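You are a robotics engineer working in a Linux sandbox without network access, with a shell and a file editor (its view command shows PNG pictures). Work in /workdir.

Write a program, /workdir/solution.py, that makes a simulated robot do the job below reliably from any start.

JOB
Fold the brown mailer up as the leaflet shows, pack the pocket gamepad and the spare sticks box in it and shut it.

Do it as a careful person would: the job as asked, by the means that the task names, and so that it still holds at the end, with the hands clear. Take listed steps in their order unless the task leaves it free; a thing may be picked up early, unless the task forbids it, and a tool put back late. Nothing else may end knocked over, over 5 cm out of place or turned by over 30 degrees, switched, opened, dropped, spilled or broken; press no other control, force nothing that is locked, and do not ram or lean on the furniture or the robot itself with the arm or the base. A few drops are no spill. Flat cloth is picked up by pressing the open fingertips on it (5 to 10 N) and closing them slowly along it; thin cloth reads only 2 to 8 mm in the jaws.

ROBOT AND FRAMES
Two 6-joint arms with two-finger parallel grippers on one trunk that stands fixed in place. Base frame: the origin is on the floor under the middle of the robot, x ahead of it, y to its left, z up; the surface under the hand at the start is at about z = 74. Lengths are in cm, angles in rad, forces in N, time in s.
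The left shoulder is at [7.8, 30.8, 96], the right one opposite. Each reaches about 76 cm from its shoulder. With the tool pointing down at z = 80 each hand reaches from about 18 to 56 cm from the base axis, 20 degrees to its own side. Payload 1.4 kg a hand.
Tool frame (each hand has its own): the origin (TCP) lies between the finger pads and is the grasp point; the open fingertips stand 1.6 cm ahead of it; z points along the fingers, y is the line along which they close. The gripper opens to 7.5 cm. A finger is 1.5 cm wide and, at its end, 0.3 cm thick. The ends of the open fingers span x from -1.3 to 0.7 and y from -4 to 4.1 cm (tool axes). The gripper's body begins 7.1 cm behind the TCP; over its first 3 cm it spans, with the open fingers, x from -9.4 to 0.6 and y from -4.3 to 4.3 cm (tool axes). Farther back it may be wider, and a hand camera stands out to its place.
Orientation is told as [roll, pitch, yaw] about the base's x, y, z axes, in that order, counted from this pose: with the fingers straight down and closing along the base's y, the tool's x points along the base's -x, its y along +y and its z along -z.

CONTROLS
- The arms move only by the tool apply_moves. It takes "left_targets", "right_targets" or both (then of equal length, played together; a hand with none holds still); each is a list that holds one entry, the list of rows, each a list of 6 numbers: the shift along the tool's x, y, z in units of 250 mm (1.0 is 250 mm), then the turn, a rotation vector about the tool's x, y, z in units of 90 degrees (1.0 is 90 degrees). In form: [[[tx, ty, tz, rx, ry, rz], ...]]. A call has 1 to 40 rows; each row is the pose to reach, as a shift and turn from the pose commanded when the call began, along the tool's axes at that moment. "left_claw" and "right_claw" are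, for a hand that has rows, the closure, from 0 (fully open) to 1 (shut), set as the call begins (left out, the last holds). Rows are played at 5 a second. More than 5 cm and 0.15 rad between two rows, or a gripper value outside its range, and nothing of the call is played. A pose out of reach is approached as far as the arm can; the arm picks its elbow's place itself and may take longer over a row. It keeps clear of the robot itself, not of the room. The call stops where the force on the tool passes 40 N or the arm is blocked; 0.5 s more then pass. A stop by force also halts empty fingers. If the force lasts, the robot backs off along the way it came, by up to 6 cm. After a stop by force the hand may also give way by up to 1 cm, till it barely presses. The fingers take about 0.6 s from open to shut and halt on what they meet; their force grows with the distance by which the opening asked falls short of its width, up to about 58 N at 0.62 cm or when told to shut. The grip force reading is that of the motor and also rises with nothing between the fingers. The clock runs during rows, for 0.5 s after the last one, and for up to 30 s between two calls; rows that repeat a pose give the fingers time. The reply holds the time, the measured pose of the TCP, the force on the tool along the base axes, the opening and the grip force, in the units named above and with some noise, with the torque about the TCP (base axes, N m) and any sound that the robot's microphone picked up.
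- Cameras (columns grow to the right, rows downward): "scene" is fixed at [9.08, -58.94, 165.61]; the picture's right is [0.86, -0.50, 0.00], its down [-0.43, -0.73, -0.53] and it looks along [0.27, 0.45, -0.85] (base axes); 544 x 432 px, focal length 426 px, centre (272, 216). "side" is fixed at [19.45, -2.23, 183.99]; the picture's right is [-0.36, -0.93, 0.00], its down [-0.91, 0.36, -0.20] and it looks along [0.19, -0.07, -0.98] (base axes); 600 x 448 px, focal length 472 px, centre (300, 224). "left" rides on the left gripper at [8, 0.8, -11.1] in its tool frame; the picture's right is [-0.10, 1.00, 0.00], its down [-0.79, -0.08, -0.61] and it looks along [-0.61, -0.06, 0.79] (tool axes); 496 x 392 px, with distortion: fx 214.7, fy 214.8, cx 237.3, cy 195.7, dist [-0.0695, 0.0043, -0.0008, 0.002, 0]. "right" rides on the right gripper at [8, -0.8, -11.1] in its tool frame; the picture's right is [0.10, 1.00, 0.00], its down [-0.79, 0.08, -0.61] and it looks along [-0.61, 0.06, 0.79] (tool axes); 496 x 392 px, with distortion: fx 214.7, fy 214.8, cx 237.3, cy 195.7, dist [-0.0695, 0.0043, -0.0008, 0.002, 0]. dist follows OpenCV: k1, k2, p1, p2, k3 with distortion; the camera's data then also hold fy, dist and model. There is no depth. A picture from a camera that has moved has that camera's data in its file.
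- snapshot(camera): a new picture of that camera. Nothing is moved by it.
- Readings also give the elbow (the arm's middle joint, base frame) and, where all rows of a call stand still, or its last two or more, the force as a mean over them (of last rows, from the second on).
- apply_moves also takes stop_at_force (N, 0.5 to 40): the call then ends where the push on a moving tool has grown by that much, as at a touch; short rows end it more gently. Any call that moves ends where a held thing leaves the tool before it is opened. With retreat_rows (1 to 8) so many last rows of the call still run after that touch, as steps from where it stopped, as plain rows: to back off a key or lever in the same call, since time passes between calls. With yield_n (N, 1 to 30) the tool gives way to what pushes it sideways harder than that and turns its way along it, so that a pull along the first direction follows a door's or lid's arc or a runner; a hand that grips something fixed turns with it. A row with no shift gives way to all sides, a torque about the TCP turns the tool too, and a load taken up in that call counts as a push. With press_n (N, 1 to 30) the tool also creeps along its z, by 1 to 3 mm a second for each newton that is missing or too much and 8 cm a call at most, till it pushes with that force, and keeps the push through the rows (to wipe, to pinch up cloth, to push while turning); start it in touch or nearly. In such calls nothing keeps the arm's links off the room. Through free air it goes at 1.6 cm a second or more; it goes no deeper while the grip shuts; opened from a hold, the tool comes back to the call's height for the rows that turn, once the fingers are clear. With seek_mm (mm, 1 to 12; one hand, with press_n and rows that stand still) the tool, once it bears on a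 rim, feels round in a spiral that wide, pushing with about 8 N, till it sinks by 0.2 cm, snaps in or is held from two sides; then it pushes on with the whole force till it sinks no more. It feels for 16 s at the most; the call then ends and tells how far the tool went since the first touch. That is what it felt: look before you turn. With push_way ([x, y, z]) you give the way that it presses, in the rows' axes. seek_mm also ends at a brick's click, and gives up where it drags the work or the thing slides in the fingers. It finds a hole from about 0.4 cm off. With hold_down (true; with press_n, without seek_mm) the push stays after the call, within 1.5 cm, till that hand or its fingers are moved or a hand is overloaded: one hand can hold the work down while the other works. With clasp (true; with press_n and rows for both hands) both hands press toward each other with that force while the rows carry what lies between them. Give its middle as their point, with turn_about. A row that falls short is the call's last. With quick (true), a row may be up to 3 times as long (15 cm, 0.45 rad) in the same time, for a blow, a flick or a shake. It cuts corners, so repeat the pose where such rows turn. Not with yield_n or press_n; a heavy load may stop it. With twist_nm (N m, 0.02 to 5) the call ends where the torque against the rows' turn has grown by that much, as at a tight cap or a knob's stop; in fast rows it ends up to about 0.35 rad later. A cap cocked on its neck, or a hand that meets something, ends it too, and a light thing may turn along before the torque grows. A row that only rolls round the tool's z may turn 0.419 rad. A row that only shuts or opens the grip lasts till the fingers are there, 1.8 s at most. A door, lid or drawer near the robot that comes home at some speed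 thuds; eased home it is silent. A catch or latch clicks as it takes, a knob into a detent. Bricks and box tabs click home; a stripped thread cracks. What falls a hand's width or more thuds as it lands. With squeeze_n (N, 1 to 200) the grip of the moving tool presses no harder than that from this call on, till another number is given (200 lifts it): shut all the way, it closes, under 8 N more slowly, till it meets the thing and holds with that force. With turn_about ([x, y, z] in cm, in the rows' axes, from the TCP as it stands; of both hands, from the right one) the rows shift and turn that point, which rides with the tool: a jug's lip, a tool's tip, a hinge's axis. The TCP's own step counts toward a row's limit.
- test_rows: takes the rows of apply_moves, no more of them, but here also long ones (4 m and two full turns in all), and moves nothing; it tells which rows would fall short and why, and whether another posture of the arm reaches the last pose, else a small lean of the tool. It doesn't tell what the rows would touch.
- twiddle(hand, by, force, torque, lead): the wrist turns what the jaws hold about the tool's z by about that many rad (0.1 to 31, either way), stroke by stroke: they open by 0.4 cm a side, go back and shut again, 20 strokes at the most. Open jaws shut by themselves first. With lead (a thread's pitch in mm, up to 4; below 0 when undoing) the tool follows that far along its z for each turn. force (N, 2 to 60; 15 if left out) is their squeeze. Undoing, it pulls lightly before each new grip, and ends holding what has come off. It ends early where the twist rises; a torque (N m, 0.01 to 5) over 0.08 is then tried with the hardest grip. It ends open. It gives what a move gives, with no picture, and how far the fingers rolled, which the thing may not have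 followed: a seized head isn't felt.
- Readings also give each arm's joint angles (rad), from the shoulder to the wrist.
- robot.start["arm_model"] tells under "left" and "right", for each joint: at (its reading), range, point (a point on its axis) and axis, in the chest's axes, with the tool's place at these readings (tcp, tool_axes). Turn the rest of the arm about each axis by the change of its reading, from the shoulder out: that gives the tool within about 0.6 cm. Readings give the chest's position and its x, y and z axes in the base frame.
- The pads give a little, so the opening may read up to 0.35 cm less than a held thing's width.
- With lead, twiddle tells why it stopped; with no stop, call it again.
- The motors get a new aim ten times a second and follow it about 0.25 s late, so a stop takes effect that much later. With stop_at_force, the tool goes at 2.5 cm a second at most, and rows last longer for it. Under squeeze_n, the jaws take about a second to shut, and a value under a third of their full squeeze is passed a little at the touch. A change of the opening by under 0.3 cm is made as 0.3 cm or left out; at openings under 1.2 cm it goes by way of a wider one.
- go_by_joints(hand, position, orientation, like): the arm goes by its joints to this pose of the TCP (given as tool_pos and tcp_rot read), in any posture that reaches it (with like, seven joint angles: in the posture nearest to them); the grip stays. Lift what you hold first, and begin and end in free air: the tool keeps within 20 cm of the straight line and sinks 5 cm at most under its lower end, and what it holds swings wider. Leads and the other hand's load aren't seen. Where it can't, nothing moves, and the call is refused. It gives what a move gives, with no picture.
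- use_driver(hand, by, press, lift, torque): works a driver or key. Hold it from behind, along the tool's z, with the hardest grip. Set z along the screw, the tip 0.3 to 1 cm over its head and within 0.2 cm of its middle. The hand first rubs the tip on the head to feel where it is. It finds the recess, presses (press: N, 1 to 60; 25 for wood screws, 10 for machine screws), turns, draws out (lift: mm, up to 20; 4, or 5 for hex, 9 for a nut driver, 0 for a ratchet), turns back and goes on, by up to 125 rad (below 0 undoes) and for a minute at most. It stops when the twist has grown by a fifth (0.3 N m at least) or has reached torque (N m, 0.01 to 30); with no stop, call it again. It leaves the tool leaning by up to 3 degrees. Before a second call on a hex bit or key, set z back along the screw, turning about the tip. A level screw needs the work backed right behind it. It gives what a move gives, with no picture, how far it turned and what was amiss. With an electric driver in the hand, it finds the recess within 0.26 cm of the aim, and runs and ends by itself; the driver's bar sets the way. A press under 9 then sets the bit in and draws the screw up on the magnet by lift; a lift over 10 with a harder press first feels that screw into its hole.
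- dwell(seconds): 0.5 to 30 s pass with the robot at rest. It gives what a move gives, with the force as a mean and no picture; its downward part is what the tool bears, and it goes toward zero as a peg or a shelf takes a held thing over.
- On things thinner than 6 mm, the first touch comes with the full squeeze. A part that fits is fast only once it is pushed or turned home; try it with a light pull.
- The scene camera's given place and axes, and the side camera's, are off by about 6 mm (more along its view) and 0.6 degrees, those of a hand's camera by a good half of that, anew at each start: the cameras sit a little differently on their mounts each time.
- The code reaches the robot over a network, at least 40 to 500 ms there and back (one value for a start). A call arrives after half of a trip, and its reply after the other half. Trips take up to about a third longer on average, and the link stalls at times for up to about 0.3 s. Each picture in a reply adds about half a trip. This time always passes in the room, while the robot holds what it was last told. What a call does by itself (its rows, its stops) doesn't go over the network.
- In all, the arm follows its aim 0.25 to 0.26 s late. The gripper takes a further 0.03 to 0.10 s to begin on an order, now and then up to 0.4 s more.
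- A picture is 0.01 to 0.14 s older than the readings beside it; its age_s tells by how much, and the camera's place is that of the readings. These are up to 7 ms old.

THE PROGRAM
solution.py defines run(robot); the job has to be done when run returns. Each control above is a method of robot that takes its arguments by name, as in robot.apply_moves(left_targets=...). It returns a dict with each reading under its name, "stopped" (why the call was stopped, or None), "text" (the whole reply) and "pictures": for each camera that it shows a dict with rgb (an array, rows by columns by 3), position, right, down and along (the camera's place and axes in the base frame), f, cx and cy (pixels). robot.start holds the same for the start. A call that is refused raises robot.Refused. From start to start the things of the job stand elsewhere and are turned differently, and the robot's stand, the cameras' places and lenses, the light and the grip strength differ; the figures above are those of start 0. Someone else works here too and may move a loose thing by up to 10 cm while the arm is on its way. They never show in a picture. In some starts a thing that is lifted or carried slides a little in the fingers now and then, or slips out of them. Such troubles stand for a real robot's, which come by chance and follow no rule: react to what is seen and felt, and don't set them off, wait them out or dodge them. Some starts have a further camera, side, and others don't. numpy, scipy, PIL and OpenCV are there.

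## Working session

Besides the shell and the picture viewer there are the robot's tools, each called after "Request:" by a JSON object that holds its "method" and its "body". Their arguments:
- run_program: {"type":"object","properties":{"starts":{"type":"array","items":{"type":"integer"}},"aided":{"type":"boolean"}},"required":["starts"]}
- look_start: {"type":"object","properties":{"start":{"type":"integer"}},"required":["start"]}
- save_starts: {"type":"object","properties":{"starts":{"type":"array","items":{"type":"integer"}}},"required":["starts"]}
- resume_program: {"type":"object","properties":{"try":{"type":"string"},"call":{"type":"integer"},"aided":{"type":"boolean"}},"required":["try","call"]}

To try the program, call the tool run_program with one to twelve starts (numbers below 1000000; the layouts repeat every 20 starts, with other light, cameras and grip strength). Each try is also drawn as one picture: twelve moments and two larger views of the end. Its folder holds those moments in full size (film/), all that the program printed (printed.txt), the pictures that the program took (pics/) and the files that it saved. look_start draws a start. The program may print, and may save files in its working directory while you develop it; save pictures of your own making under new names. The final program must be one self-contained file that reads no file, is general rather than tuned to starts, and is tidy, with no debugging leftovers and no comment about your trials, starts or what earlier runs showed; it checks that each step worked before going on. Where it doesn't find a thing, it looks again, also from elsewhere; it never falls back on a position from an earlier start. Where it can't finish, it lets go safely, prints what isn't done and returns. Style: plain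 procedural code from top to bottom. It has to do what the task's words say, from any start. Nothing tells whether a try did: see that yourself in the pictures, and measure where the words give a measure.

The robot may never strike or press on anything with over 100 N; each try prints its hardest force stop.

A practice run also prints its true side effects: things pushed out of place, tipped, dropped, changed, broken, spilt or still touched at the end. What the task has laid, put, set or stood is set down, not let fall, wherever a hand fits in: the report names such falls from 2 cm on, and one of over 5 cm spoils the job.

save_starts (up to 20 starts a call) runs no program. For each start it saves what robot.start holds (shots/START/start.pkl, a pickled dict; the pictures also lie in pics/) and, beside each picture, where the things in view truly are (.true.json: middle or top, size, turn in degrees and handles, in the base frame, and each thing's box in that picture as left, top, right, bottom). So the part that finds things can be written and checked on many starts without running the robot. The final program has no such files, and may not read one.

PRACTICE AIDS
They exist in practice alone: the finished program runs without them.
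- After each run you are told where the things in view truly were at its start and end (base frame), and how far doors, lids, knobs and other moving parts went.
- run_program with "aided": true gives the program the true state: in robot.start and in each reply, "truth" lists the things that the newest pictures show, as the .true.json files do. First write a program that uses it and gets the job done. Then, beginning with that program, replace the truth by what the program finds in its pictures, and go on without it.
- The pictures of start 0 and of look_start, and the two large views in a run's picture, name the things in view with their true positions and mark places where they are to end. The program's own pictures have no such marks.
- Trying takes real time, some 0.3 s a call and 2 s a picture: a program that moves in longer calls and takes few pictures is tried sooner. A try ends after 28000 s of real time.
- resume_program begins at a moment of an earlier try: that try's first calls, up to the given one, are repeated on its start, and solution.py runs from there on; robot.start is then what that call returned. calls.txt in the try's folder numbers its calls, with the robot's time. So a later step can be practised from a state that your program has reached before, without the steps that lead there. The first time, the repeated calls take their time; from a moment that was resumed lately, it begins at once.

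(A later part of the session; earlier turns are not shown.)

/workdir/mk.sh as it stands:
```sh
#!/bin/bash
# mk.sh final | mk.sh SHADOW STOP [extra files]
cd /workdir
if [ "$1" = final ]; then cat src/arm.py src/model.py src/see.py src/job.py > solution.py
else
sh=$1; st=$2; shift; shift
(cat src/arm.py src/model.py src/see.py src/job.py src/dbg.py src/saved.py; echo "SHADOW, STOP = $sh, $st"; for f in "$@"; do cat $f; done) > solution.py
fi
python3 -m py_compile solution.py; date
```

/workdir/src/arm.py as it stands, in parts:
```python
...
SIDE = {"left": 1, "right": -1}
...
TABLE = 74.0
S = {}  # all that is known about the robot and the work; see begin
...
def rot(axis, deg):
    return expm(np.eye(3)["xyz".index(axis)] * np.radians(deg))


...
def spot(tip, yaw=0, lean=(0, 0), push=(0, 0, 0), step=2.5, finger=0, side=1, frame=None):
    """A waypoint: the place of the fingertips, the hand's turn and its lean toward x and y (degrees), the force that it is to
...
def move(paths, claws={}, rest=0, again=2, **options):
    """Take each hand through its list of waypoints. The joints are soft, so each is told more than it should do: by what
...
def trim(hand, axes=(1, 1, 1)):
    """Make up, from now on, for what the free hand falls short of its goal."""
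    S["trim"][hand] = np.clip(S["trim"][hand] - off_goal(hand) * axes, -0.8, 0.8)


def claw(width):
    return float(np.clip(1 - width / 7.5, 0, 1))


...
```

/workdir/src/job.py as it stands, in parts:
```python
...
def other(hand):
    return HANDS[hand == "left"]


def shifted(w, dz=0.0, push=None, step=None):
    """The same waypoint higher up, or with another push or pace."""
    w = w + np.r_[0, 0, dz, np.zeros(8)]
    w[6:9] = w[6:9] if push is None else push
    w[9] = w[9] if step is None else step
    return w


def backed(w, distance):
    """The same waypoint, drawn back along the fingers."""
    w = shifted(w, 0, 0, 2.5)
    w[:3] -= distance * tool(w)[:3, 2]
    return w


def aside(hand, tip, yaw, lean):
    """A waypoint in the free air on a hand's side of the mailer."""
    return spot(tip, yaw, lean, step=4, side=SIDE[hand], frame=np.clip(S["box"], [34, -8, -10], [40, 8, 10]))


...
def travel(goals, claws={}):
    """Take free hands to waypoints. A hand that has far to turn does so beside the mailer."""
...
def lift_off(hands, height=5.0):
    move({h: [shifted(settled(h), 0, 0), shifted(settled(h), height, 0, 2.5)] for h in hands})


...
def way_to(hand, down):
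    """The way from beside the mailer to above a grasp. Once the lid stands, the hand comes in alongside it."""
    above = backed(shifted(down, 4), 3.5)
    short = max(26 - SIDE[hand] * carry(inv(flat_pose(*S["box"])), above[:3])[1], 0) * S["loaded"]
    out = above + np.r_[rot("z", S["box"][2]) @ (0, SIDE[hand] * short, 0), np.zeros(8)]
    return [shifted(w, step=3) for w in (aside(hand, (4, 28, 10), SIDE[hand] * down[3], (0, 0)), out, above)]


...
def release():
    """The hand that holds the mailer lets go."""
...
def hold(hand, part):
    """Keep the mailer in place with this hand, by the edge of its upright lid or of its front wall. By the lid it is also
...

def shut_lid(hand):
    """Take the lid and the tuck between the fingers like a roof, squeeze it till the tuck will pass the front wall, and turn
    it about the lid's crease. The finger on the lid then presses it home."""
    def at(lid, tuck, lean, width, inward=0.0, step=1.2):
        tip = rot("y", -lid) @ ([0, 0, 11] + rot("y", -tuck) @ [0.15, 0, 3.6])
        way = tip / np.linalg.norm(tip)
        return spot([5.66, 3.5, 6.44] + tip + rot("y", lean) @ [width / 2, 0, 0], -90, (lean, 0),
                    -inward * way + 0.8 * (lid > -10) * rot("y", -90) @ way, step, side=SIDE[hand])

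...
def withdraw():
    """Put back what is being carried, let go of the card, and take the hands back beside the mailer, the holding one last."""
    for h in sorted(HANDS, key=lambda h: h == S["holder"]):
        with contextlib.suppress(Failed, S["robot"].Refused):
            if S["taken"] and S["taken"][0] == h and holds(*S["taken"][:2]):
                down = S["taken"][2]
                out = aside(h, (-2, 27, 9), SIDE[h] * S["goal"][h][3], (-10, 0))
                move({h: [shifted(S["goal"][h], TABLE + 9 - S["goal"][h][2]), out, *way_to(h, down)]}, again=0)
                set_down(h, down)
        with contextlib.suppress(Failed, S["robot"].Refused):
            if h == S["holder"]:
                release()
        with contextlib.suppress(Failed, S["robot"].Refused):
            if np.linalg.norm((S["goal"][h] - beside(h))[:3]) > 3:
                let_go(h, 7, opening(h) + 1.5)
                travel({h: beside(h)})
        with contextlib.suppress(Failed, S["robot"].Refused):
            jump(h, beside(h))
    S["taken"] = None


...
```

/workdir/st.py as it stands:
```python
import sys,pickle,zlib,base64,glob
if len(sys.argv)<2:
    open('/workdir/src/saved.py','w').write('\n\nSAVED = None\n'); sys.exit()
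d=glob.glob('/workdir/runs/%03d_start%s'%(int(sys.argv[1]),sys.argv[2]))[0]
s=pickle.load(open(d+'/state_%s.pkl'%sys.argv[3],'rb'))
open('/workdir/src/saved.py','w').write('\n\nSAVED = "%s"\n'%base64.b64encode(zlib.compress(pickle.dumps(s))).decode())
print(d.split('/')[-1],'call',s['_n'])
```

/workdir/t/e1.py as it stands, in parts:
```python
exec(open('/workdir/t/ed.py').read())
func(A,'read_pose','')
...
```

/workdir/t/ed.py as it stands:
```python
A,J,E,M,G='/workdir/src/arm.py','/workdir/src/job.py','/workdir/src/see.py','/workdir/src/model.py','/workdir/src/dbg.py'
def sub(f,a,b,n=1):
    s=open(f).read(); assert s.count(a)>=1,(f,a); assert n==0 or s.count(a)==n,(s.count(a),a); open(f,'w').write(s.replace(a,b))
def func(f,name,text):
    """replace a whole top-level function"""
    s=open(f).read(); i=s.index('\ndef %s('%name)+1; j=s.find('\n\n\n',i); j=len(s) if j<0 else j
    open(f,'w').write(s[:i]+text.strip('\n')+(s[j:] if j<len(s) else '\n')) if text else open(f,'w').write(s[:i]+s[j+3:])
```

```bash
cd /workdir; cat src/see.py; cat src/dbg.py | head -120
```

```text
# ---- Seeing ----

# Pictures are redrawn as those of an ideal camera with this focal length, centre and size.
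FOCAL, CENTRE, SIZE = 215.0, np.array([280.0, 215.0]), (560, 430)
RAYS = np.dstack([(np.stack(np.meshgrid(*map(np.arange, SIZE)), -1) - CENTRE) / FOCAL, np.ones(SIZE[::-1])])
# Views from above cover this part of the table, in cells of half a centimetre.
GRID = np.stack(np.meshgrid(np.arange(8, 80, 0.5), np.arange(-60, 60, 0.5), indexing="ij"), -1)


def project(pts):
    return FOCAL * pts[..., :2] / np.maximum(pts[..., 2:], 0.5) + CENTRE


def sample(image, uv):
    uv = uv.astype(np.float32)
    return cv2.remap(image, uv[..., 0], uv[..., 1], cv2.INTER_LINEAR)


def ramp(x, low, high):
    return np.clip((x - low) / (high - low), 0, 1)


def cover(solids):
    """The pixels that convex solids cover; their corners are given in the camera's frame."""
    mask = np.zeros(SIZE[::-1], np.uint8)
    points = np.int32(16 * np.clip(project(np.vstack(solids)), -3000, 3000) + 0.5)
    for part in np.split(points, np.cumsum([len(s) for s in solids[:-1]], dtype=int)):
        cv2.fillConvexPoly(mask, cv2.convexHull(part), 1, shift=4)
    return mask


def view_of(hand, pic, q, lean, width):
    """Straighten a hand camera's picture and tell its colours apart. warm is 0 on the blue mat and 1 on the brown card; grey
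    things have 0.63 and the sticks box has -0.5. clear is what the gripper doesn't hide."""
    x, y = RAYS[..., 0], RAYS[..., 1]
    k1, k2, p1, p2, k3 = pic.get("dist", np.zeros(5))
    r2 = x * x + y * y
    gain = 1 + r2 * (k1 + r2 * (k2 + r2 * k3))
    u = pic["f"] * (x * gain + 2 * p1 * x * y + p2 * (r2 + 2 * x * x)) + pic["cx"] - 0.5
    v = pic.get("fy", pic["f"]) * (y * gain + p1 * (r2 + 2 * y * y) + 2 * p2 * x * y) + pic["cy"] - 0.5
    rgb = cv2.remap(pic["rgb"], np.float32(u), np.float32(v), cv2.INTER_CUBIC, borderMode=cv2.BORDER_REPLICATE)
    S["mount"].setdefault(hand, inv(fk(hand, q)[0]) @ pose(pic["position"], square(np.array([pic["right"], pic["down"], pic["along"]]).T)))
    finger = np.array([(0.6, 0, 1.6), (-0.5, 0, 1.6), (0.6, 0.8, -1), (0.6, 2.7, -5), (0.6, 2.7, -7), (0.6, 0, -7), (-9, 0, -6), (-6, 0, -5)])
    body = [(x, y, z) for x in (-9, 0.6) for y in (-4.5, 4.5) for z in (-5.7, -12)]
    own = cover([carry(inv(S["mount"][hand]), p) for p in (body, finger + [0, width / 2, 0], finger * [1, -1, 1] - [0, width / 2, 0])])
    clear = (u > 0) & (v > 0) & (u < pic["rgb"].shape[1] - 1) & (v < pic["rgb"].shape[0] - 1) & (cv2.dilate(own, np.ones((7, 7))) == 0)
    r, g, b = cv2.split(cv2.GaussianBlur(np.float32(rgb), (0, 0), 0.7) + 8)
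    full = np.where(r > 255, np.maximum(r, 0.9 * g * g / b), r)  # what red would read if it weren't overexposed
    warm = np.log(full / b)
    blue = (warm < -0.2) & (g > 60) & clear
    if blue.sum() > 3000:
        S["tint"][hand] = np.median(warm[blue]), np.median(g[blue])
    return dict(hand=hand, q=q, lean=lean, rgb=rgb, red=r, clear=np.float32(clear), hidden=0,
                warm=np.float32((warm - S["tint"][hand][0]) / 0.92), bright=np.float32(g / S["tint"][hand][1]))


def photos(hands):
    """A picture from each of these hands, once they have come to rest."""
    S["reply"] = S["robot"].dwell(seconds=0.5)
    return [view_of(h, S["robot"].snapshot(camera=h)["pictures"][h], joints(h), leaning(h), opening(h)) for h in hands]


def eye(view):
    """Where the camera truly was."""
    return true_pose(view["hand"], view["q"], view["lean"]) @ S["mount"][view["hand"]]


def on_mat(view):
    """The pixels that look down on the mat."""
    camera = eye(view)
    rays = RAYS @ camera[:3, :3].T
    hits = camera[:2, 3] + rays[..., :2] * (TABLE - camera[2, 3]) / np.minimum(rays[..., 2:], -1e-3)
    return np.all((hits > GRID[S["mat"]].min(0) - 0.5) & (hits < GRID[S["mat"]].max(0) + 0.5), -1)


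def evidence(view, name):
    """For each pixel, 1 where it shows a thing of this colour, -1 where it shows something else, and 0 where it can't tell."""
    warm = view["warm"]
    grey = ramp(warm, 0.35, 0.5) * ramp(warm, 0.85, 0.75)
    known = view["clear"] * (1 - cv2.erode(grey * ramp(view["bright"], 0.7, 0.5), np.ones((3, 3))))
    if name == "card":
        core = cv2.erode(ramp(warm, 0.78, 0.88) * ramp(warm, 1.45, 1.3), np.ones((2, 2)))
        like = cv2.dilate(core, np.ones((6, 6)), anchor=(2, 2)) * ramp(warm, 0.3, 0.65)
    elif name == "mat":
        like = ramp(warm, 0.4, 0.2)
    elif name == "gamepad":
        like = cv2.dilate(cv2.erode(grey, np.ones((5, 5))), np.ones((7, 7))) * ramp(warm, 0.15, 0.45)
    else:
        like = cv2.morphologyEx(ramp(warm, -0.13, -0.3), cv2.MORPH_CLOSE, np.ones((7, 7)))
    if name in THINGS:
        known = known * on_mat(view) * np.maximum(like, 1 - view["hidden"])
    elif S["loaded"]:
        known = known * (1 - cover([carry(inv(eye(view)) @ flat_pose(*S["box"]), LOAD)]))
    return np.float32((2 * like - 1) * known)


def from_above(view, name, height):
    """A picture's evidence for a colour, laid on the level plane at this height. What is seen at a slant counts less."""
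    camera = eye(view)
    rays = np.dstack([GRID, np.full(GRID.shape[:2], TABLE + height)]) - camera[:3, 3]
    steep = np.float32(ramp(-rays[..., 2] / np.linalg.norm(rays, axis=-1), 0.3, 0.5))
    return steep * sample(evidence(view, name), project(rays @ camera[:3, :3]))


def footprint(outlines, place, grow=0.0, origin=GRID[0, 0], shape=GRID.shape[:2]):
    """The cells that these outlines cover when they lie at (x, y, yaw), widened by grow."""
    mask = np.zeros(shape, np.uint8)
    for outline in outlines:
        cells = 2 * (np.array(outline) @ rot("z", place[2])[:2, :2].T + place[:2] - origin)
        cv2.fillPoly(mask, [np.int32(np.round(16 * cells[:, ::-1]))], 1, shift=4)
    return widened(mask > 0, grow)


def distance_to(cells):
    return cv2.distanceTransform(np.uint8(~cells), cv2.DIST_L2, 5) / 2


def widened(cells, by):
    return distance_to(cells) <= by


def best_match(views, name, height, outlines, yaws, rim, allowed=True):
    """Where from above these outlines are best filled with a colour that is missing on a rim round them; and how well, up to 1."""
    layers = np.array([from_above(v, name, height) for v in views])
    n = int(2 * (np.linalg.norm(np.vstack(outlines), axis=1).max() + rim)) + 1
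    padded = np.pad(layers.sum(0) / np.maximum(abs(layers).sum(0), 1), n)
    found = []
    for yaw in yaws:
        inner, outer = [footprint(outlines, np.array([0, 0, yaw]), grow, np.full(2, -n / 2), (2 * n + 1,) * 2) for grow in (0, rim)]
        template = np.float32(inner / inner.sum() - (outer & ~inner) / (outer & ~inner).sum()) / 2
        _, score, _, (j, i) = cv2.minMaxLoc(cv2.matchTemplate(padded, template, cv2.TM_CCORR) * np.float32(allowed))
        found.append((score, *GRID[i, j], yaw))
    return np.array(max(found)[1:]), max(found)[0]


def silhouette_fit(views, name, solids, guess, steps, scans={}):
    """Change the numbers that solids takes till its outline agrees best with the pictures. scans gives for some of them
    values to try first. Also tells how much of the outline's seen area has the colour, less the rest: as a share and in pixels."""
    seen = [(inv(eye(v)), evidence(v, name)) for v in views]

    def tally(x, layer=lambda e: e):
        parts = solids(x)
        return sum(cv2.sumElems(cv2.copyTo(layer(e), cover([carry(back, p) for p in parts])))[0] for back, e in seen)

    def score(x):
        return tally(x) - 2 * np.sum(((x - guess) / steps) ** 2) ** 0.5

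    x, best = guess, score(guess)
    for size in (1, 0.5, 0.25, 0.12, 0.06):
        for sweep in range(12):
            before = best
            for k, step in enumerate(np.diag(steps)):
                scan = scans.get(k, []) if sweep == 1 and size > 0.4 else []
                for trial in [x + size * step, x - size * step] + [x + step * (value - x[k]) / steps[k] for value in scan]:
                    value = score(trial)
                    if value > best:
                        x, best = trial, value
            if best <= before and sweep > 0:
                break
    return x, tally(x) / max(tally(x, abs), 1), tally(x)


def find_thing(name, views, near=None):
    """A thing's place (x, y, yaw) on the mat or near a place, or None."""
    outline, height = THINGS[name]["outline"], THINGS[name]["height"]
    allowed = S["table"] if near is None else np.linalg.norm(GRID - near[:2], axis=-1) < 14
    place, score = best_match(views, name, 0.8 * height, [outline], range(0, 180, 10), 1.5, allowed)
    if score < (0.55 if near is None else 0.45):
        return None
    views = sorted(views, key=lambda v: -np.sum(from_above(v, name, height)[footprint([outline], place)]))[:3]
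    body = prism(outline, 0, height)
    place, share, _ = silhouette_fit(views, name, lambda x: [carry(flat_pose(*x), body)], place, np.array([0.6, 0.6, 6]))
    return place if share > 0.5 else None


def at_mouth(name, views):
    """How much of the folded mailer's mouth shows a thing to some camera, and how much to all, as where it sticks out; in cm2."""
    mouth = footprint([PANELS["floor"][3]], S["box"])
    seen = np.array([from_above(v, name, 6.8)[mouth] > 0.3 for v in views])
    return seen.any(0).sum() / 4, seen.all(0).sum() / 4


def hidden(view, point):
    """The pixels in which the folded mailer stands between the camera and this point of its frame."""
    F, camera = frames(S["angles"]), inv(flat_pose(*S["box"])) @ eye(view)
    between = [n for n in PANELS if carry(inv(F[n]), [camera[:3, 3], point])[:, 2].prod() < 0]
    return cv2.dilate(cover([carry(inv(camera) @ F[n], SLABS[n]) for n in between]), np.ones((3, 3)))


def find_at_mailer(name, views):
    """How a thing lies that sticks out of the folded mailer or is right beside it, in the mailer's frame (see corners), or None."""
    def solids(lie):
        return [carry(flat_pose(*S["box"]), corners(name, lie))]

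    fits = []
    for y, slope in ((0, 80), (5, 30), (-5, -30), (8, 80), (-8, -80), (13, -70), (-13, 70), (15, -30), (-15, 30)):
        seen = [dict(v, hidden=hidden(v, (0, y, 4))) for v in views]
        lie, share, area = silhouette_fit(seen, name, solids, np.array([0.0, y, 4, 90, slope]), np.array([1, 1.5, 1, 10, 12]))
        if share > 0.6 and np.all(abs(lie[:3] - (0, 0, 5)) < (5, 17, 5)):
            fits.append((area, *lie))
    return np.array(max(fits)[1:]) if fits else None


def find_mailer(views, names):
    """Fit the mailer's place and the angles of these creases. Tells how well that agrees with the pictures, up to 1."""
    def solids(x):
        F, B = frames({**S["angles"], **dict(zip(names, np.clip(x[3:], least, most)))}), flat_pose(*x[:3])
        return [carry(B @ F[n], slab) for n, slab in SLABS.items()]

    least = [-40 if n == "lid" else 0 for n in names]
    most = [{"oute": 90, "wing": 125}.get(n[:4], 100) for n in names]
    guess = np.r_[S["box"], [S["angles"][n] for n in names]]
    scans = {3 + k: range(low, 105, 10) for k, low in enumerate(least)}
    steps = np.r_[1, 1, 3, [8] * len(names)]
    x, share, area = silhouette_fit(views, "card", solids, guess, steps, scans)
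    if share < 0.85 or np.any(abs(x - guess)[:3] > (4, 4, 10)):  # it has been moved, so try all round
        shifts = [np.r_[dx, dy, turn, [0] * len(names)] for dx in (-5, 5) for dy in (-5, 5) for turn in (-15, 15)]
        fits = [silhouette_fit(views, "card", solids, guess + shift, steps, scans) for shift in shifts]
        x, share, area = max([(x, share, 1.02 * area)] + fits, key=lambda fit: fit[2])
    S["box"] = x[:3]
    S["angles"].update(zip(names, np.clip(x[3:], least, most)))
    S["angles"].update(back=S["angles"]["back"] + S["angles"]["floor"], floor=0.0)  # the next push lays the floor down
    return share


def map_table(views):
    """Note where the mat is free or lies under the flat blank, how far it spreads, and where on it no big thing stands."""
    mat = np.max([from_above(v, "mat", 0) for v in views], 0) > 0.5
    free = widened(~widened(~mat, 1), 1) | footprint(BLANK, S["box"], 1)
    labels = cv2.connectedComponents(np.uint8(free))[1]
    S["free"] = labels == np.bincount(labels[free]).argmax()
    S["mat"] = np.outer(np.maximum.accumulate(S["free"].sum(1) > 100), S["free"].sum(0) > 20)
    S["table"] = S["mat"] & ~widened(~widened(S["free"] | ~S["mat"], 7.5), 8.5)


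def flat_fit(view, seen, reaches=(35, 30, 25, 18, 12, 8, 5, 3, 2, 2, 2)):
    """Draw the flat blank's pose in the camera's frame onto its edges in the picture. Also tells how many edge points agree."""
    warm = ramp(view["warm"], 0.6, 0.85) * ramp(view["red"], 53, 83) * cv2.erode(view["clear"], np.ones((5, 5)))
    blue = ramp(view["warm"], 0.35, 0.12)
    P = np.c_[EDGES[:, :2], np.full(len(EDGES), CARD)]
    N = np.c_[EDGES[:, 2:], np.zeros(len(EDGES))]
    rows = np.arange(len(EDGES))
    for reach in reaches:
        Q = carry(seen, P)
        uv = project(Q)
        t = project(carry(seen, P + 0.1 * np.cross(N, [0, 0, 1]))) - uv
        n = np.c_[t[:, 1], -t[:, 0]] / (np.linalg.norm(t, axis=1)[:, None] + 1e-9)
        n *= np.sign(np.sum(n * (project(carry(seen, P + 0.1 * N)) - uv), 1))[:, None]
        d = np.arange(-reach - 4, reach + 4.01, 0.5)
        line = uv[:, None] + d[None, :, None] * n[:, None]
        r, w, b = [sample(np.float32(layer), line) for layer in (view["red"], warm, blue)]
        g = (r[:, 7:-9] - r[:, 9:-7]) / (r[:, 4:-12] + 12) * w[:, 3:-13]
        if reach > 4:
            g = g * np.maximum(b[:, 16:], b[:, 12:-4])
        d = d[8:-8]
        k = np.clip(np.argmax(g * np.exp(-0.5 * (d / reach) ** 2), 1), 1, len(d) - 2)
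        before, peak, after = g[rows, k - 1], g[rows, k], g[rows, k + 1]
        off = d[k] + 0.25 * np.clip((before - after) / np.minimum(before - 2 * peak + after, -1e-6), -2, 2)
        ok = (peak > 0.06) & (Q[:, 2] > 3)
        J = np.stack([np.sum((project(Q + 1e-3 * dq) - uv) * n, 1) / 1e-3 for dq in [*np.eye(3), *(np.cross(a, Q) for a in np.eye(3))]], 1)
        x = np.zeros(6)
        for _ in range(6):
            weight = ok / (1 + ((off - J @ x) / max(0.5, reach / 4)) ** 2)
            x = np.linalg.solve(J.T @ (weight[:, None] * J) + np.diag([1, 1, 1, 100, 100, 100]) * reach ** 2 / 4, J.T @ (weight * off))
        seen = pose(x[:3], expm(x[3:])) @ seen
    return seen, np.sum(ok & (np.abs(off - J @ x) < 1))


def tip_pixel(gray, guess):
    """Where the end of a dark finger shows, near a guess."""
    x0, y0 = np.int32(guess) - 16
    g = cv2.resize(np.float32(gray[y0:y0 + 36, x0:x0 + 32]), None, fx=6, fy=6, interpolation=cv2.INTER_CUBIC)
    dark, bright = np.percentile(g, 3), np.median(g[:24])
    _, labels, stats, _ = cv2.connectedComponentsWithStats(np.uint8(g < (dark + bright) / 2))
    ys, xs = np.nonzero(labels == 1 + np.argmax(stats[1:, 4]))
    return np.array([x0 + (xs[ys <= ys.min() + 6].mean() + 0.5) / 6, y0 + ys.min() / 6]) - 0.5


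def camera_mount(hand, views):
    """The camera's pose on the tool, from where the open fingertips show in its pictures."""
    M = S["mount"][hand]
    gray = np.max([v["rgb"].max(-1) for v in views if v["hand"] == hand], 0)
    A, b = np.zeros((3, 3)), np.zeros(3)
    for tip in ([0.58, 3.93, 1.6], [0.58, -3.93, 1.6]):
        d = M[:3, :3] @ np.r_[(tip_pixel(gray, project(carry(inv(M), tip))) - CENTRE) / FOCAL, 1]
        across = np.eye(3) - np.outer(d, d) / (d @ d)
        A, b = A + across, b + across @ tip
    return pose(np.linalg.solve(A, b), M[:3, :3])


def fit_arms(views, box):
    """Fit both arms' errors and the blank's place to what the hand cameras saw of the flat blank. Gives each view's misfit."""
    mounts = {h: camera_mount(h, views) for h in HANDS}
    ahead = {h: ik(h, pose((42, 30 * SIDE[h], 88), DOWN))[0] for h in HANDS}
    n = len(ERROR_MEAN)

    def unpack(z):
        errors = {h: ERROR_MEAN + ERROR_SPREAD * z[k * n:k * n + n] for k, h in enumerate(HANDS)}
        return errors, {h: mounts[h] @ pose(p[27:30], expm(np.radians(p[24:27]))) for h, p in errors.items()}, box + z[-3:]

    def misfit(z):
        errors, mount, place = unpack(z)
        out = []
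        for v in views:
            h = v["hand"]
            D = inv(true_pose(h, v["q"], v["lean"], errors[h])) @ flat_pose(*place) @ inv(v["seen"]) @ inv(mount[h])
            out.append(np.r_[(carry(D, TIP) - TIP) / 0.06, np.degrees(rotvec(D[:3, :3])) / 0.13] * v["weight"])
        for h, q in ahead.items():  # straight ahead of its shoulder a hand is about where it reads
            out.append((true_pose(h, q, 0.0, errors[h]) - fk(h, q)[0])[:3, 3] / [0.3, 0.2, 0.15])
        return np.concatenate(out)

    z = np.zeros(2 * n + 3)
    prior = np.diag(np.r_[np.ones(2 * n), [0.01] * 3])
    for _ in range(3):
        e = misfit(z)
        J = np.stack([(misfit(z + 0.01 * d) - e) / 0.01 for d in np.eye(len(z))], 1)
        z = z - np.linalg.solve(J.T @ J + prior, J.T @ e + prior @ z)
    S["errors"], S["mount"], S["box"] = unpack(z)
    return np.sqrt(np.mean(misfit(z)[:-6].reshape(-1, 6) ** 2, 1))


import pickle, base64, zlib, sys
np.set_printoptions(precision=2, suppress=True, linewidth=200)
SHORT = {"front wall": "front", "back wall": "back", "lid": "lid", "tuck flap": "tuck"}
for _n, _k in (("left", "L"), ("right", "R")):
    SHORT.update({_n + " " + a: b + _k for a, b in {"front ear": "front", "back ear": "back", "outer wall": "outer", "wall top": "top", "inner wall": "inner", "lid wing": "wing"}.items()})
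D = dict(box=None, angles={}, things={}, snaps=0, stage=0, said={}, file=None, what="", lastbox=None, fixes=0)


def fm(v, n=1):
    return "(" + ",".join("%.*f" % (n, x) for x in v) + ")"


def log(*a):
    if D["file"] is None:
        D["file"] = open("log.txt", "w", buffering=1)
    print(*a, file=D["file"])


def truth_of(r):
    ang, box = {}, None
    for t in r.get("truth") or []:
        if t["name"] == "brown mailer":
            box = np.r_[t["centre"], (t["yaw"] + 270) % 360 - 180, t["tilt"]]
        elif t["name"][13:] in SHORT and "now" in t:
            ang[SHORT[t["name"][13:]]] = t["now"]
    return box, ang


def note_truth(r):
    box, ang = truth_of(r)
    D["fresh"] = ang
    D["angles"] = {**D["angles"], **ang}
    if box is not None:
        D["box"] = box
    for t in r.get("truth") or []:
        name = {"pocket gamepad": "gamepad", "spare sticks box": "sticks box"}.get(t["name"])
        if name:
            D["things"] = {**D["things"], name: np.array([*t["centre"], t["yaw"], t["tilt"]])}


def state():
    return {k: v for k, v in S.items() if k not in ("robot", "reply", "views")}


def callers(n=2):
    f, who = sys._getframe(2), []
    while f is not None and len(who) < n:
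        if f.f_code.co_name not in ("send", "move", "wrapped", "<listcomp>", "<lambda>", "_send", "repeat", "fold"):
            who.append("%s:%d" % (f.f_code.co_name, f.f_lineno))
        f = f.f_back
    return "<".join(who)


def tell(tag, hands):
    r = S["reply"]
    note_truth(r)
    ch = {k: v for k, v in D["angles"].items() if abs(v - D["said"].get(k, 0)) > 1.4}
    D["said"].update(ch)
    moved = ""
    if D["box"] is not None:
        b = D["box"]
        if D["lastbox"] is None or np.any(abs(b - D["lastbox"]) > [0.25, 0.25, 9, 1.0, 1.5]):
            moved = "BOX%s err%s" % (fm(b[[0, 1, 3, 4]]), fm(S["box"] - b[[0, 1, 3]]))
            D["lastbox"] = b
    for k, v in D["things"].items():
        if np.linalg.norm((v - D["said"].get(k, 0))[:3]) > 0.5:
            moved += " %s%s" % (k[:3].upper(), fm(v))
            D["said"][k] = v
    log("%d %.0f %s" % (S["robot"]._n - 1, r["time_s"], tag), moved, " ".join("%s=%.0f" % kv for kv in sorted(ch.items())), "|",
        *["%s%s off%s F%s%s" % (h[0], fm(tip_at(h)), fm(off_goal(h)), fm(r[h + "_contact_force"], 0), " w%.2f" % r[h + "_opening"]) for h in hands],
        *[l for l in r["text"].split("\n") if "sound" in l or "click" in l or "heard" in l or "out of reach" in l], r["stopped"] or "")


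_send, _view_of, _find_mailer, _find_thing, _repeat, _calibrate, _choose, _run, _fit_arms = send, view_of, find_mailer, find_thing, repeat, calibrate, choose_places, run, fit_arms


def send(rows, claws, **options):
    why = _send(rows, claws, **options)
    tell(callers(), list(rows))
    return why


def photos(hands):
    S["reply"] = S["robot"].dwell(seconds=0.5)
    out = []
    for h in hands:
        r = S["robot"].snapshot(camera=h)
        note_truth(r)
        pickle.dump(dict(what=D["what"], who=callers(3), cam=h, pic=r["pictures"][h], q=joints(h), lean=leaning(h), box=D["box"], angles=D["angles"], fresh=D["fresh"], things=D["things"],
                         t=S["reply"]["time_s"], opening={h: opening(h) for h in HANDS}, S=state()), open("snap%03d.pkl" % D["snaps"], "wb"))
        out.append(dict(view_of(h, r["pictures"][h], joints(h), leaning(h), opening(h)), n=D["snaps"]))
        D["snaps"] += 1
    return out


def find_mailer(views, names):
    share = _find_mailer(views, names)
    txt = "  LOOK %s share %.2f box %s" % ([v["n"] for v in views], share, fm(S["box"]))
    if D["box"] is None:
        log(txt, " ".join("%s=%.0f" % (n, S["angles"][n]) for n in names))
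        return share
    e = S["box"] - D["box"][[0, 1, 3]]
    txt += " err " + fm(e, 2) + " " + " ".join("%s=%.0f/%.0f" % (n, S["angles"][n], D["angles"].get(n, -99)) for n in names)
    if SHADOW:
        if np.any(abs(e) > [0.4, 0.4, 2.0]):
            S["box"] = D["box"][[0, 1, 3]]
            txt += " FIXBOX"
        for n, a in D["angles"].items():
            if abs(S["angles"][n] - a) > (3 if n in ("back", "front") else 8):
                S["angles"][n] = a
                txt += " FIX" + n
        share = 1.0
    log(txt)
    return share


def find_thing(name, views, near=None, floor=0.0):
    place = _find_thing(name, views, near)
```

```bash
cd /workdir; cp -r src old/src_v9; python3 - <<'EOF'
exec(open('/workdir/t/ed.py').read())
sub(J,'''out = aside(h, (-2, 27, 9), SIDE[h] * S["goal"][h][3], (-10, 0))
                move({h: [shifted(S["goal"][h], TABLE + 9 - S["goal"][h][2]), out, *way_to(h, down)]}, again=0)''',
'''up = backed(S["goal"][h], TABLE + 13 - S["goal"][h][2])
                move({h: [up, aside(h, (-2, 27, 13), SIDE[h] * up[3], (-10, 0)), *way_to(h, down)]}, again=0)''')
func(J,'shut_lid','''def lower_lid(hand):
    """Take the lid and the tuck between the fingers like a roof, squeeze it till the tuck will pass the front wall, and turn
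    it about the lid's crease till the tuck is inside."""
    def at(lid, tuck, lean, width, inward=0.0, step=1.2):
        tip = rot("y", -lid) @ ([0, 0, 11] + rot("y", -tuck) @ [0.15, 0, 3.6])
        way = tip / np.linalg.norm(tip)
        return spot([5.66, 3.5, 6.44] + tip + rot("y", lean) @ [width / 2, 0, 0], -90, (lean, 0),
                    -inward * way + 0.8 * (lid > -10) * rot("y", -90) @ way, step, side=SIDE[hand])

    hold(other(hand), "front")
    travel({hand: spot((5, 14, 22), -90, (-15, 10), side=SIDE[hand])}, {hand: claw(4.8)})
    move({hand: [shifted(at(-19, 60, -18, 4.8, step=3), 2)]})
    trim(hand)
    move({hand: [at(-19, 60, -18, 4.8), at(-6, 74, -5, 4.8, 1.0), at(8, 88, 6, 4.8, 2.2)]})
    move({hand: [at(17, 101, 9, 4.8, 3.2), at(24, 107, 9, 4.8, 3.5)]})
    trim(hand)
    move({hand: [at(24, 112, 9, 4.0, 2.5)]}, {hand: claw(4.0)})
    release()
    for lid in (38, 50, 60, 69):
        trim(hand)
        move({hand: [at(lid, 112, 33 - lid, 4.0, 0.6)]})


def shut_lid(hand):
    """Lower the lid, unless it is nearly down already, and press it home with one finger."""
    def on_top(lid, lean, width, force):
        tip = rot("y", -lid) @ [0.15, 0, 7.5]
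        return spot([5.66, 3.5, 6.44] + tip - rot("y", lean) @ [width / 2, 0, 0], -90, (lean, 0),
                    rot("y", -lid) @ [-force, 0, 0], 1.2, side=SIDE[hand])

    if S["angles"]["lid"] < 65:
        lower_lid(hand)
        move({hand: [on_top(71, -12, 4.7, 2.5)]}, {hand: claw(4.7)})
        force = 9
    else:
        travel({hand: shifted(on_top(65, 3, 5.8, 0), 4)}, {hand: claw(5.8)})
        force = 14
    move({hand: [on_top(78, 3, 5.8, 3), on_top(91, 12, 5.8, 5), on_top(92, 12, 5.8, force)]}, {hand: claw(5.8)}, rest=8)
    lift_off([hand])
''')
EOF
grep -n "def lower_lid" -B3 -A45 src/job.py; python3 st.py; cat src/saved.py; sed -n 120,225p src/dbg.py; cat t/x_drop.py
```

```text
640-    move({hand: [spot((4, 14, 22), -90, (-15, 10), side=SIDE[hand])]})
641-
642-
643:def lower_lid(hand):
644-    """Take the lid and the tuck between the fingers like a roof, squeeze it till the tuck will pass the front wall, and turn
645-    it about the lid's crease till the tuck is inside."""
646-    def at(lid, tuck, lean, width, inward=0.0, step=1.2):
647-        tip = rot("y", -lid) @ ([0, 0, 11] + rot("y", -tuck) @ [0.15, 0, 3.6])
648-        way = tip / np.linalg.norm(tip)
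649-        return spot([5.66, 3.5, 6.44] + tip + rot("y", lean) @ [width / 2, 0, 0], -90, (lean, 0),
650-                    -inward * way + 0.8 * (lid > -10) * rot("y", -90) @ way, step, side=SIDE[hand])
651-
652-    hold(other(hand), "front")
653-    travel({hand: spot((5, 14, 22), -90, (-15, 10), side=SIDE[hand])}, {hand: claw(4.8)})
654-    move({hand: [shifted(at(-19, 60, -18, 4.8, step=3), 2)]})
655-    trim(hand)
656-    move({hand: [at(-19, 60, -18, 4.8), at(-6, 74, -5, 4.8, 1.0), at(8, 88, 6, 4.8, 2.2)]})
657-    move({hand: [at(17, 101, 9, 4.8, 3.2), at(24, 107, 9, 4.8, 3.5)]})
658-    trim(hand)
659-    move({hand: [at(24, 112, 9, 4.0, 2.5)]}, {hand: claw(4.0)})
660-    release()
661-    for lid in (38, 50, 60, 69):
662-        trim(hand)
663-        move({hand: [at(lid, 112, 33 - lid, 4.0, 0.6)]})
664-
665-
666-def shut_lid(hand):
667-    """Lower the lid, unless it is nearly down already, and press it home with one finger."""
668-    def on_top(lid, lean, width, force):
669-        tip = rot("y", -lid) @ [0.15, 0, 7.5]
670-        return spot([5.66, 3.5, 6.44] + tip - rot("y", lean) @ [width / 2, 0, 0], -90, (lean, 0),
671-                    rot("y", -lid) @ [-force, 0, 0], 1.2, side=SIDE[hand])
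672-
673-    if S["angles"]["lid"] < 65:
674-        lower_lid(hand)
675-        move({hand: [on_top(71, -12, 4.7, 2.5)]}, {hand: claw(4.7)})
676-        force = 9
677-    else:
678-        travel({hand: shifted(on_top(65, 3, 5.8, 0), 4)}, {hand: claw(5.8)})
679-        force = 14
680-    move({hand: [on_top(78, 3, 5.8, 3), on_top(91, 12, 5.8, 5), on_top(92, 12, 5.8, force)]}, {hand: claw(5.8)}, rest=8)
681-    lift_off([hand])
682-
683-
684-# ---- The job ----
685-
686-def withdraw():
687-    """Put back what is being carried, let go of the card, and take the hands back beside the mailer, the holding one last."""
688-    for h in sorted(HANDS, key=lambda h: h == S["holder"]):


SAVED = None
    place = _find_thing(name, views, near)
    t = D["things"].get(name)
    txt = "  THING %s %s near=%s floor=%.1f -> %s" % (name, [v["n"] for v in views][-3:], near is not None, floor, None if place is None else fm(place))
    if t is not None:
        txt += " true " + fm(t)
        there = abs(t[2] - 74 - floor - 0.9) < 1.0 and (near is None or np.linalg.norm(t[:2] - near[:2]) < (8 if floor else 14))
        if SHADOW and near is not None:
            if there and (place is None or np.linalg.norm(place[:2] - t[:2]) > 0.7):
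                place, txt = t[[0, 1, 3]], txt + " FIXTHING"
            elif not there and place is not None:
                place, txt = None, txt + " FIXGHOST"
    log(txt)
    return place


_find_at_mailer = find_at_mailer


def find_at_mailer(name, views):
    lie = _find_at_mailer(name, views)
    t, b = D["things"].get(name), D["box"]
    log("  LIE", name, [v["n"] for v in views], None if lie is None else fm(lie),
        "" if t is None else "true " + fm(np.r_[carry(inv(flat_pose(*S["box"])), t[:3]), (t[3] - S["box"][2]) % 180, t[4]]))
    return lie


_at_mouth = at_mouth


def at_mouth(name, views):
    r = _at_mouth(name, views)
    t = D["things"].get(name)
    log("  MOUTH", name, fm(r), "" if t is None else "true " + fm(np.r_[carry(inv(flat_pose(*S["box"])), t[:3]), (t[3] - S["box"][2]) % 180, t[4]]))
    return r


def fit_arms(views, box):
    res = _fit_arms(views, box)
    log("  CAL", len(views), "residual %.2f" % res.max(), fm(S["box"], 2), None if D["box"] is None else fm(S["box"] - D["box"][[0, 1, 3]], 2))
    return res


def calibrate():
    if SAVED is None:
        _calibrate()


def choose_places():
    if "places" not in S:
        S["places"] = _choose()
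        log("  PLACES", fm(S["places"][0]), fm(S["places"][1]))
    return S["places"]


def repeat(what, done, step, *args, rests={}):
    if D.get("depth"):
        log("  NESTED", what, fm(S["box"]))
        print("stage", D["stage"], "re-placed")
        return _repeat(what, done, step, *args, rests=rests)
    D["stage"] += 1
    D["what"] = what
    if D["stage"] < S.get("stage", 0):
        return
    if D["stage"] > STOP:
        raise GiveUp("stop")
    if "views" not in S:
        look()
    S["stage"] = D["stage"]
    pickle.dump(dict(state(), _n=S["robot"]._n - 1, opening={h: opening(h) for h in HANDS}), open("state_%d.pkl" % D["stage"], "wb"))
    log("STAGE", D["stage"], what, "call", S["robot"]._n - 1)
    count = []
    D["depth"] = 1
    def counted():
        r = done()
        if not r:
            count.append(1)
            log("  TRY", len(count))
        return r
    _repeat(what, counted, step, *args, rests=rests)
    D["depth"] = 0
    if len(count) > 1:
        print("stage", D["stage"], what, "took", len(count))


def run(robot):
    if SAVED is not None:
        globals()["begin"] = restore
    note_truth(robot.start)
    _run(robot)
    log("END", S["reply"]["time_s"])


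def restore(robot):
    S.update(loaded=False, place=None, adrift=set())
    S.update(pickle.loads(zlib.decompress(base64.b64decode(SAVED))))
    S["angles"].setdefault("floor", 0.0)
    S.update(robot=robot, reply=robot.dwell(seconds=0.5))


def mark(name):
    pickle.dump(dict(state(), _n=S["robot"]._n - 1, opening={h: opening(h) for h in HANDS}), open("state_%s.pkl" % name, "wb"))
    log("MARK", name, "call", S["robot"]._n - 1)


DROPS = {"gamepad": [3.3], "sticks box": [10.5, 15, 7.5]}
_put_in = put_in


def put_in(name, floor):
    if not DROPS[name]:
        return _put_in(name, floor)
    hand, level = take(name, fallen(name))
    y = DROPS[name].pop(0)
    lean = np.clip(level, -8, 22)
    high = 8.9 + np.max(THINGS[name]["outline"]) * abs(dirs(level - lean)[1])
    at = lambda *tip: spot(tip, -90, (-13, lean), step=3, side=SIDE[hand])
    move({hand: [shifted(S["goal"][hand], 2.5, 0, 2.5), *way_to(hand, S["goal"][hand])[::-1], at(-2, 25, high), at(-0.4 - 1.6 * y / 25, y, high)]}, again=0)
    move({hand: [S["goal"][hand]] * 3}, {hand: claw(THINGS[name]["width"] + 0.6)})
    S["taken"] = None
    raise Failed("test drop")


_grasp = grasp


def grasp(hand, place, height=0.0, slope=0.0, width=7.5, like=None):
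    w = _grasp(hand, place, height, slope, width, like)
    log("  GRASP", hand, fm(place), fm(w[:6]), fm(room_for([w, shifted(w, 4)], width)))
    return w
```

```bash
cd /workdir; ./mk.sh 0 99; python3 -m pyflakes src/arm.py 2>&1 | head -3; python3 - <<'EOF'
import solution
print("ok")
EOF
```

```text
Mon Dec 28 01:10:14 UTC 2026
python3.13: No module named pyflakes
ok
```

Request:
{"method": "run_program", "body": {"starts": [330,351,372,393,414,435,456,477,498,519,540,561], "aided": true}}

```text
start 330: the program ran to its end; ended at 787 s after 445 calls; force stops 1, the hardest at 40 N; side effects: none; picture: runs/084_start330/film.png
truly, at the start (base frame, cm): brown mailer middle [34.0, 16.7, 74.1], turned -83.0 degrees; pocket gamepad middle [45.3, 39.8, 74.8], turned -54.0 degrees; brown mailer inside top [34.4, 16.8, 74.3], turned -83.0 degrees; spare sticks box middle [47.5, -12.3, 75.0], turned -97.0 degrees; battery cell middle [46.3, -34.4, 74.9], turned -90.0 degrees; battery cell middle [50.3, -34.4, 74.9], turned -90.0 degrees; inner parts tray middle [51.5, -34.4, 74.4], turned -90.0 degrees; lower shell middle [48.1, -52.0, 75.8], turned -90.0 degrees; speaker middle [53.7, -34.4, 74.9], turned -90.0 degrees; rumble motor middle [57.1, -37.0, 75.4], turned -90.0 degrees; rumble motor middle [57.1, -31.8, 75.4], turned -90.0 degrees; brown mailer left inner wall middle [31.7, 36.5, 74.1], turned to 0.0 degrees (shut 90.0, open 0.0); brown mailer left wall top middle [32.1, 33.1, 74.1], turned to 0.0 degrees (shut 90.0, open 0.0); direction pad middle [46.7, -66.9, 75.4], turned -90.0 degrees; brown mailer left outer wall middle [32.5, 29.6, 74.1], turned to -0.0 degrees (shut 90.0, open 0.0); brown mailer left front ear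 middle [24.0, 27.6, 74.1], turned to -0.0 degrees (shut 90.0, open 0.0)
truly, at the end (base frame, cm): brown mailer middle [40.4, 5.7, 74.1], turned -88.0 degrees; pocket gamepad middle [41.4, 6.4, 75.1], turned -89.0 degrees; brown mailer inside top [40.8, 5.7, 74.3], turned -88.0 degrees; spare sticks box middle [41.6, 5.3, 76.9], turned -88.0 degrees; brown mailer left wall top middle [40.1, 15.3, 80.5], turned to 81.7 degrees (shut 90.0, open 0.0); brown mailer right wall top middle [40.6, -3.8, 80.5], turned to 81.6 degrees (shut 90.0, open 0.0); brown mailer left outer wall middle [40.1, 15.6, 77.3], turned to 89.6 degrees (shut 90.0, open 0.0); brown mailer left front ear middle [36.9, 15.2, 77.2], turned to 89.5 degrees (shut 90.0, open 0.0); brown mailer left inner wall middle [40.1, 14.9, 77.5], turned to 97.6 degrees (shut 90.0, open 0.0); brown mailer left lid wing middle [40.2, 14.3, 77.9], turned to 93.4 degrees (shut 90.0, open 0.0); brown mailer right outer wall middle [40.6, -4.1, 77.3], turned to 89.6 degrees (shut 90.0, open 0.0); brown mailer right front ear middle [37.4, -3.9, 77.2], turned to 89.5 degrees (shut 90.0, open 0.0); brown mailer left back ear middle [43.2, 15.3, 77.1], turned to 89.5 degrees (shut 90.0, open 0.0); brown mailer right inner wall middle [40.6, -3.4, 77.5], turned to 97.7 degrees (shut 90.0, open 0.0); brown mailer right lid wing middle [40.7, -2.9, 77.9], turned to 91.2 degrees (shut 90.0, open 0.0); brown mailer right back ear middle [43.7, -3.7, 77.1], turned to 89.5 degrees (shut 90.0, open 0.0)
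truly, parts that move: brown mailer left inner wall turns from 90 (shut) to 0 (open) degrees: 0 at the start, 0 to 111.2 on the way, 97.6 at the end; brown mailer left wall top turns from 90 (shut) to 0 (open) degrees: 0 at the start, 0 to 98.7 on the way, 81.7 at the end; brown mailer left outer wall turns from 90 (shut) to 0 (open) degrees: -0 at the start, -0 to 90.5 on the way, 89.6 at the end; brown mailer left front ear turns from 90 (shut) to 0 (open) degrees: -0 at the start, -33.9 to 148.9 on the way, 89.5 at the end; brown mailer right inner wall turns from 90 (shut) to 0 (open) degrees: 0 at the start, -0.1 to 106.9 on the way, 97.7 at the end; brown mailer right wall top turns from 90 (shut) to 0 (open) degrees: 0 at the start, -0.9 to 100 on the way, 81.6 at the end; brown mailer right front ear turns from 90 (shut) to 0 (open) degrees: -0 at the start, -33.9 to 149.1 on the way, 89.5 at the end; brown mailer right outer wall turns from 90 (shut) to 0 (open) degrees: -0 at the start, -0 to 90.4 on the way, 89.6 at the end
stage 3 bring the mailer within reach took 2
lift the front wall: stopped in row 4 (left hand): the force on the tool passed its limit at 40 N (the readings are from after the stop); the commanded pose is now the measured one; trying again
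stage 7 lift the front wall took 3
The mailer is folded, packed and shut.

start 351: the program ran to its end; ended at 799 s after 468 calls; force stops 0; side effects: none; picture: runs/084_start351/film.png
truly, at the start (base frame, cm): brown mailer middle [29.2, -4.8, 74.1], turned -117.0 degrees; pocket gamepad middle [46.8, 22.1, 74.8], turned 4.0 degrees; brown mailer inside top [29.5, -5.0, 74.3], turned -117.0 degrees; spare sticks box middle [45.8, -38.5, 75.0], turned -86.0 degrees; brown mailer right back ear middle [31.5, -19.5, 74.1], turned to 0.0 degrees (shut 90.0, open 0.0); brown mailer left outer wall middle [35.1, 6.7, 74.1], turned to -0.0 degrees (shut 90.0, open 0.0); brown mailer left wall top middle [36.7, 9.8, 74.1], turned to 0.0 degrees (shut 90.0, open 0.0); brown mailer left front ear middle [26.9, 9.8, 74.1], turned to -0.0 degrees (shut 90.0, open 0.0); brown mailer right lid wing middle [39.8, -22.6, 74.1], turned to 0.0 degrees (shut 90.0, open 0.0); brown mailer left inner wall middle [38.2, 12.9, 74.1], turned to 0.0 degrees (shut 90.0, open 0.0); brown mailer back wall middle [37.0, -8.9, 74.1], turned to -0.0 degrees (shut 90.0, open 0.0); brown mailer right outer wall middle [23.3, -16.4, 74.1], turned to -0.0 degrees (shut 90.0, open 0.0); brown mailer lid middle [44.7, -12.8, 74.1], turned to -0.0 degrees (shut 90.0, open 0.0); brown mailer left back ear middle [42.4, 1.9, 74.1], turned to 0.0 degrees (shut 90.0, open 0.0); brown mailer right wall top middle [21.7, -19.5, 74.1], turned to 0.0 degrees (shut 90.0, open 0.0); brown mailer front wall middle [21.4, -0.9, 74.1], turned to 0.0 degrees (shut 90.0, open 0.0)
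truly, at the end (base frame, cm): brown mailer middle [37.9, -4.0, 74.1], turned -87.0 degrees; pocket gamepad middle [39.2, -3.8, 75.1], turned -84.0 degrees; brown mailer inside top [38.3, -4.0, 74.3], turned -87.0 degrees; spare sticks box middle [39.2, -4.8, 76.9], turned -86.0 degrees; brown mailer left wall top middle [37.4, 5.5, 80.5], turned to 81.5 degrees (shut 90.0, open 0.0); brown mailer right wall top middle [38.4, -13.5, 80.5], turned to 81.2 degrees (shut 90.0, open 0.0); brown mailer left outer wall middle [37.3, 5.8, 77.3], turned to 89.6 degrees (shut 90.0, open 0.0); brown mailer left inner wall middle [37.4, 5.1, 77.5], turned to 97.8 degrees (shut 90.0, open 0.0); brown mailer left lid wing middle [37.5, 4.6, 77.9], turned to 91.0 degrees (shut 90.0, open 0.0); brown mailer left front ear middle [34.2, 5.3, 77.2], turned to 89.5 degrees (shut 90.0, open 0.0); brown mailer left back ear middle [40.4, 5.6, 77.1], turned to 89.5 degrees (shut 90.0, open 0.0); brown mailer right outer wall middle [38.4, -13.9, 77.3], turned to 89.6 degrees (shut 90.0, open 0.0); brown mailer right inner wall middle [38.3, -13.2, 77.5], turned to 98.1 degrees (shut 90.0, open 0.0); brown mailer right lid wing middle [38.4, -12.7, 77.9], turned to 91.1 degrees (shut 90.0, open 0.0); brown mailer right front ear middle [35.2, -13.7, 77.2], turned to 89.5 degrees (shut 90.0, open 0.0); brown mailer lid middle [37.9, -4.0, 80.2], turned to 91.1 degrees (shut 90.0, open 0.0)
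truly, parts that move: brown mailer right back ear turns from 90 (shut) to 0 (open) degrees: 0 at the start, -0.9 to 152.6 on the way, 89.5 at the end; brown mailer left outer wall turns from 90 (shut) to 0 (open) degrees: -0 at the start, -0.1 to 90.4 on the way, 89.6 at the end; brown mailer left wall top turns from 90 (shut) to 0 (open) degrees: 0 at the start, -0.9 to 98.7 on the way, 81.5 at the end; brown mailer left front ear turns from 90 (shut) to 0 (open) degrees: -0 at the start, -28.3 to 150.7 on the way, 89.5 at the end; brown mailer right lid wing turns from 90 (shut) to 0 (open) degrees: 0 at the start, -3.3 to 166.8 on the way, 91.1 at the end; brown mailer left inner wall turns from 90 (shut) to 0 (open) degrees: 0 at the start, 0 to 111.1 on the way, 97.8 at the end; brown mailer back wall turns from 90 (shut) to 0 (open) degrees: -0 at the start, -0 to 93.1 on the way, 91.1 at the end; brown mailer right outer wall turns from 90 (shut) to 0 (open) degrees: -0 at the start, -0 to 90.4 on the way, 89.6 at the end
stage 3 bring the mailer within reach took 2
stage 4 lift the back wall took 2
stage 6 bring the mailer within reach took 2
stage 7 lift the front wall took 2
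The mailer is folded, packed and shut.

start 372: the program ran to its end; ended at 900 s after 423 calls; force stops 0; side effects: none; picture: runs/084_start372/film.png
truly, at the start (base frame, cm): brown mailer middle [32.8, -0.5, 74.1], turned -87.0 degrees; pocket gamepad middle [43.8, 21.8, 74.8], turned -158.0 degrees; brown mailer inside top [33.2, -0.5, 74.3], turned -87.0 degrees; spare sticks box middle [45.4, -32.0, 75.0], turned -119.0 degrees; brown mailer left outer wall middle [32.2, 12.5, 74.1], turned to -0.0 degrees (shut 90.0, open 0.0); brown mailer left wall top middle [32.0, 15.9, 74.1], turned to 0.0 degrees (shut 90.0, open 0.0); brown mailer left back ear middle [40.9, 11.8, 74.1], turned to 0.0 degrees (shut 90.0, open 0.0); brown mailer left front ear middle [23.6, 11.1, 74.1], turned to -0.0 degrees (shut 90.0, open 0.0); brown mailer left inner wall middle [31.9, 19.4, 74.1], turned to 0.0 degrees (shut 90.0, open 0.0); brown mailer back wall middle [41.6, -0.1, 74.1], turned to -0.0 degrees (shut 90.0, open 0.0); brown mailer front wall middle [24.0, -0.9, 74.1], turned to 0.0 degrees (shut 90.0, open 0.0); brown mailer left lid wing middle [49.8, 11.3, 74.1], turned to 0.0 degrees (shut 90.0, open 0.0); brown mailer lid middle [50.2, 0.2, 74.1], turned to -0.0 degrees (shut 90.0, open 0.0); brown mailer right outer wall middle [33.3, -13.5, 74.1], turned to -0.0 degrees (shut 90.0, open 0.0); brown mailer right back ear middle [41.9, -12.1, 74.1], turned to 0.0 degrees (shut 90.0, open 0.0); brown mailer right front ear middle [24.6, -12.9, 74.1], turned to -0.0 degrees (shut 90.0, open 0.0)
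truly, at the end (base frame, cm): brown mailer middle [39.9, -3.5, 74.1], turned -91.0 degrees; brown mailer inside top [40.3, -3.5, 74.3], turned -91.0 degrees; spare sticks box middle [40.9, -4.3, 77.0], turned -89.0 degrees; brown mailer right wall top middle [39.7, -13.0, 80.5], turned to 81.8 degrees (shut 90.0, open 0.0); brown mailer left wall top middle [40.0, 6.0, 80.5], turned to 82.0 degrees (shut 90.0, open 0.0); brown mailer right outer wall middle [39.7, -13.4, 77.3], turned to 89.6 degrees (shut 90.0, open 0.0); brown mailer right front ear middle [36.5, -13.0, 77.2], turned to 89.5 degrees (shut 90.0, open 0.0); brown mailer right inner wall middle [39.7, -12.7, 77.4], turned to 97.5 degrees (shut 90.0, open 0.0); brown mailer right lid wing middle [39.8, -12.1, 77.9], turned to 92.6 degrees (shut 90.0, open 0.0); brown mailer right back ear middle [42.8, -13.1, 77.1], turned to 89.5 degrees (shut 90.0, open 0.0); brown mailer left outer wall middle [40.0, 6.3, 77.3], turned to 89.6 degrees (shut 90.0, open 0.0); brown mailer left front ear middle [36.8, 6.0, 77.2], turned to 89.5 degrees (shut 90.0, open 0.0); brown mailer left inner wall middle [40.0, 5.6, 77.4], turned to 97.3 degrees (shut 90.0, open 0.0); brown mailer left lid wing middle [40.1, 5.1, 77.9], turned to 93.0 degrees (shut 90.0, open 0.0); brown mailer left back ear middle [43.1, 5.9, 77.1], turned to 89.5 degrees (shut 90.0, open 0.0); brown mailer lid middle [39.9, -3.5, 80.2], turned to 91.3 degrees (shut 90.0, open 0.0)
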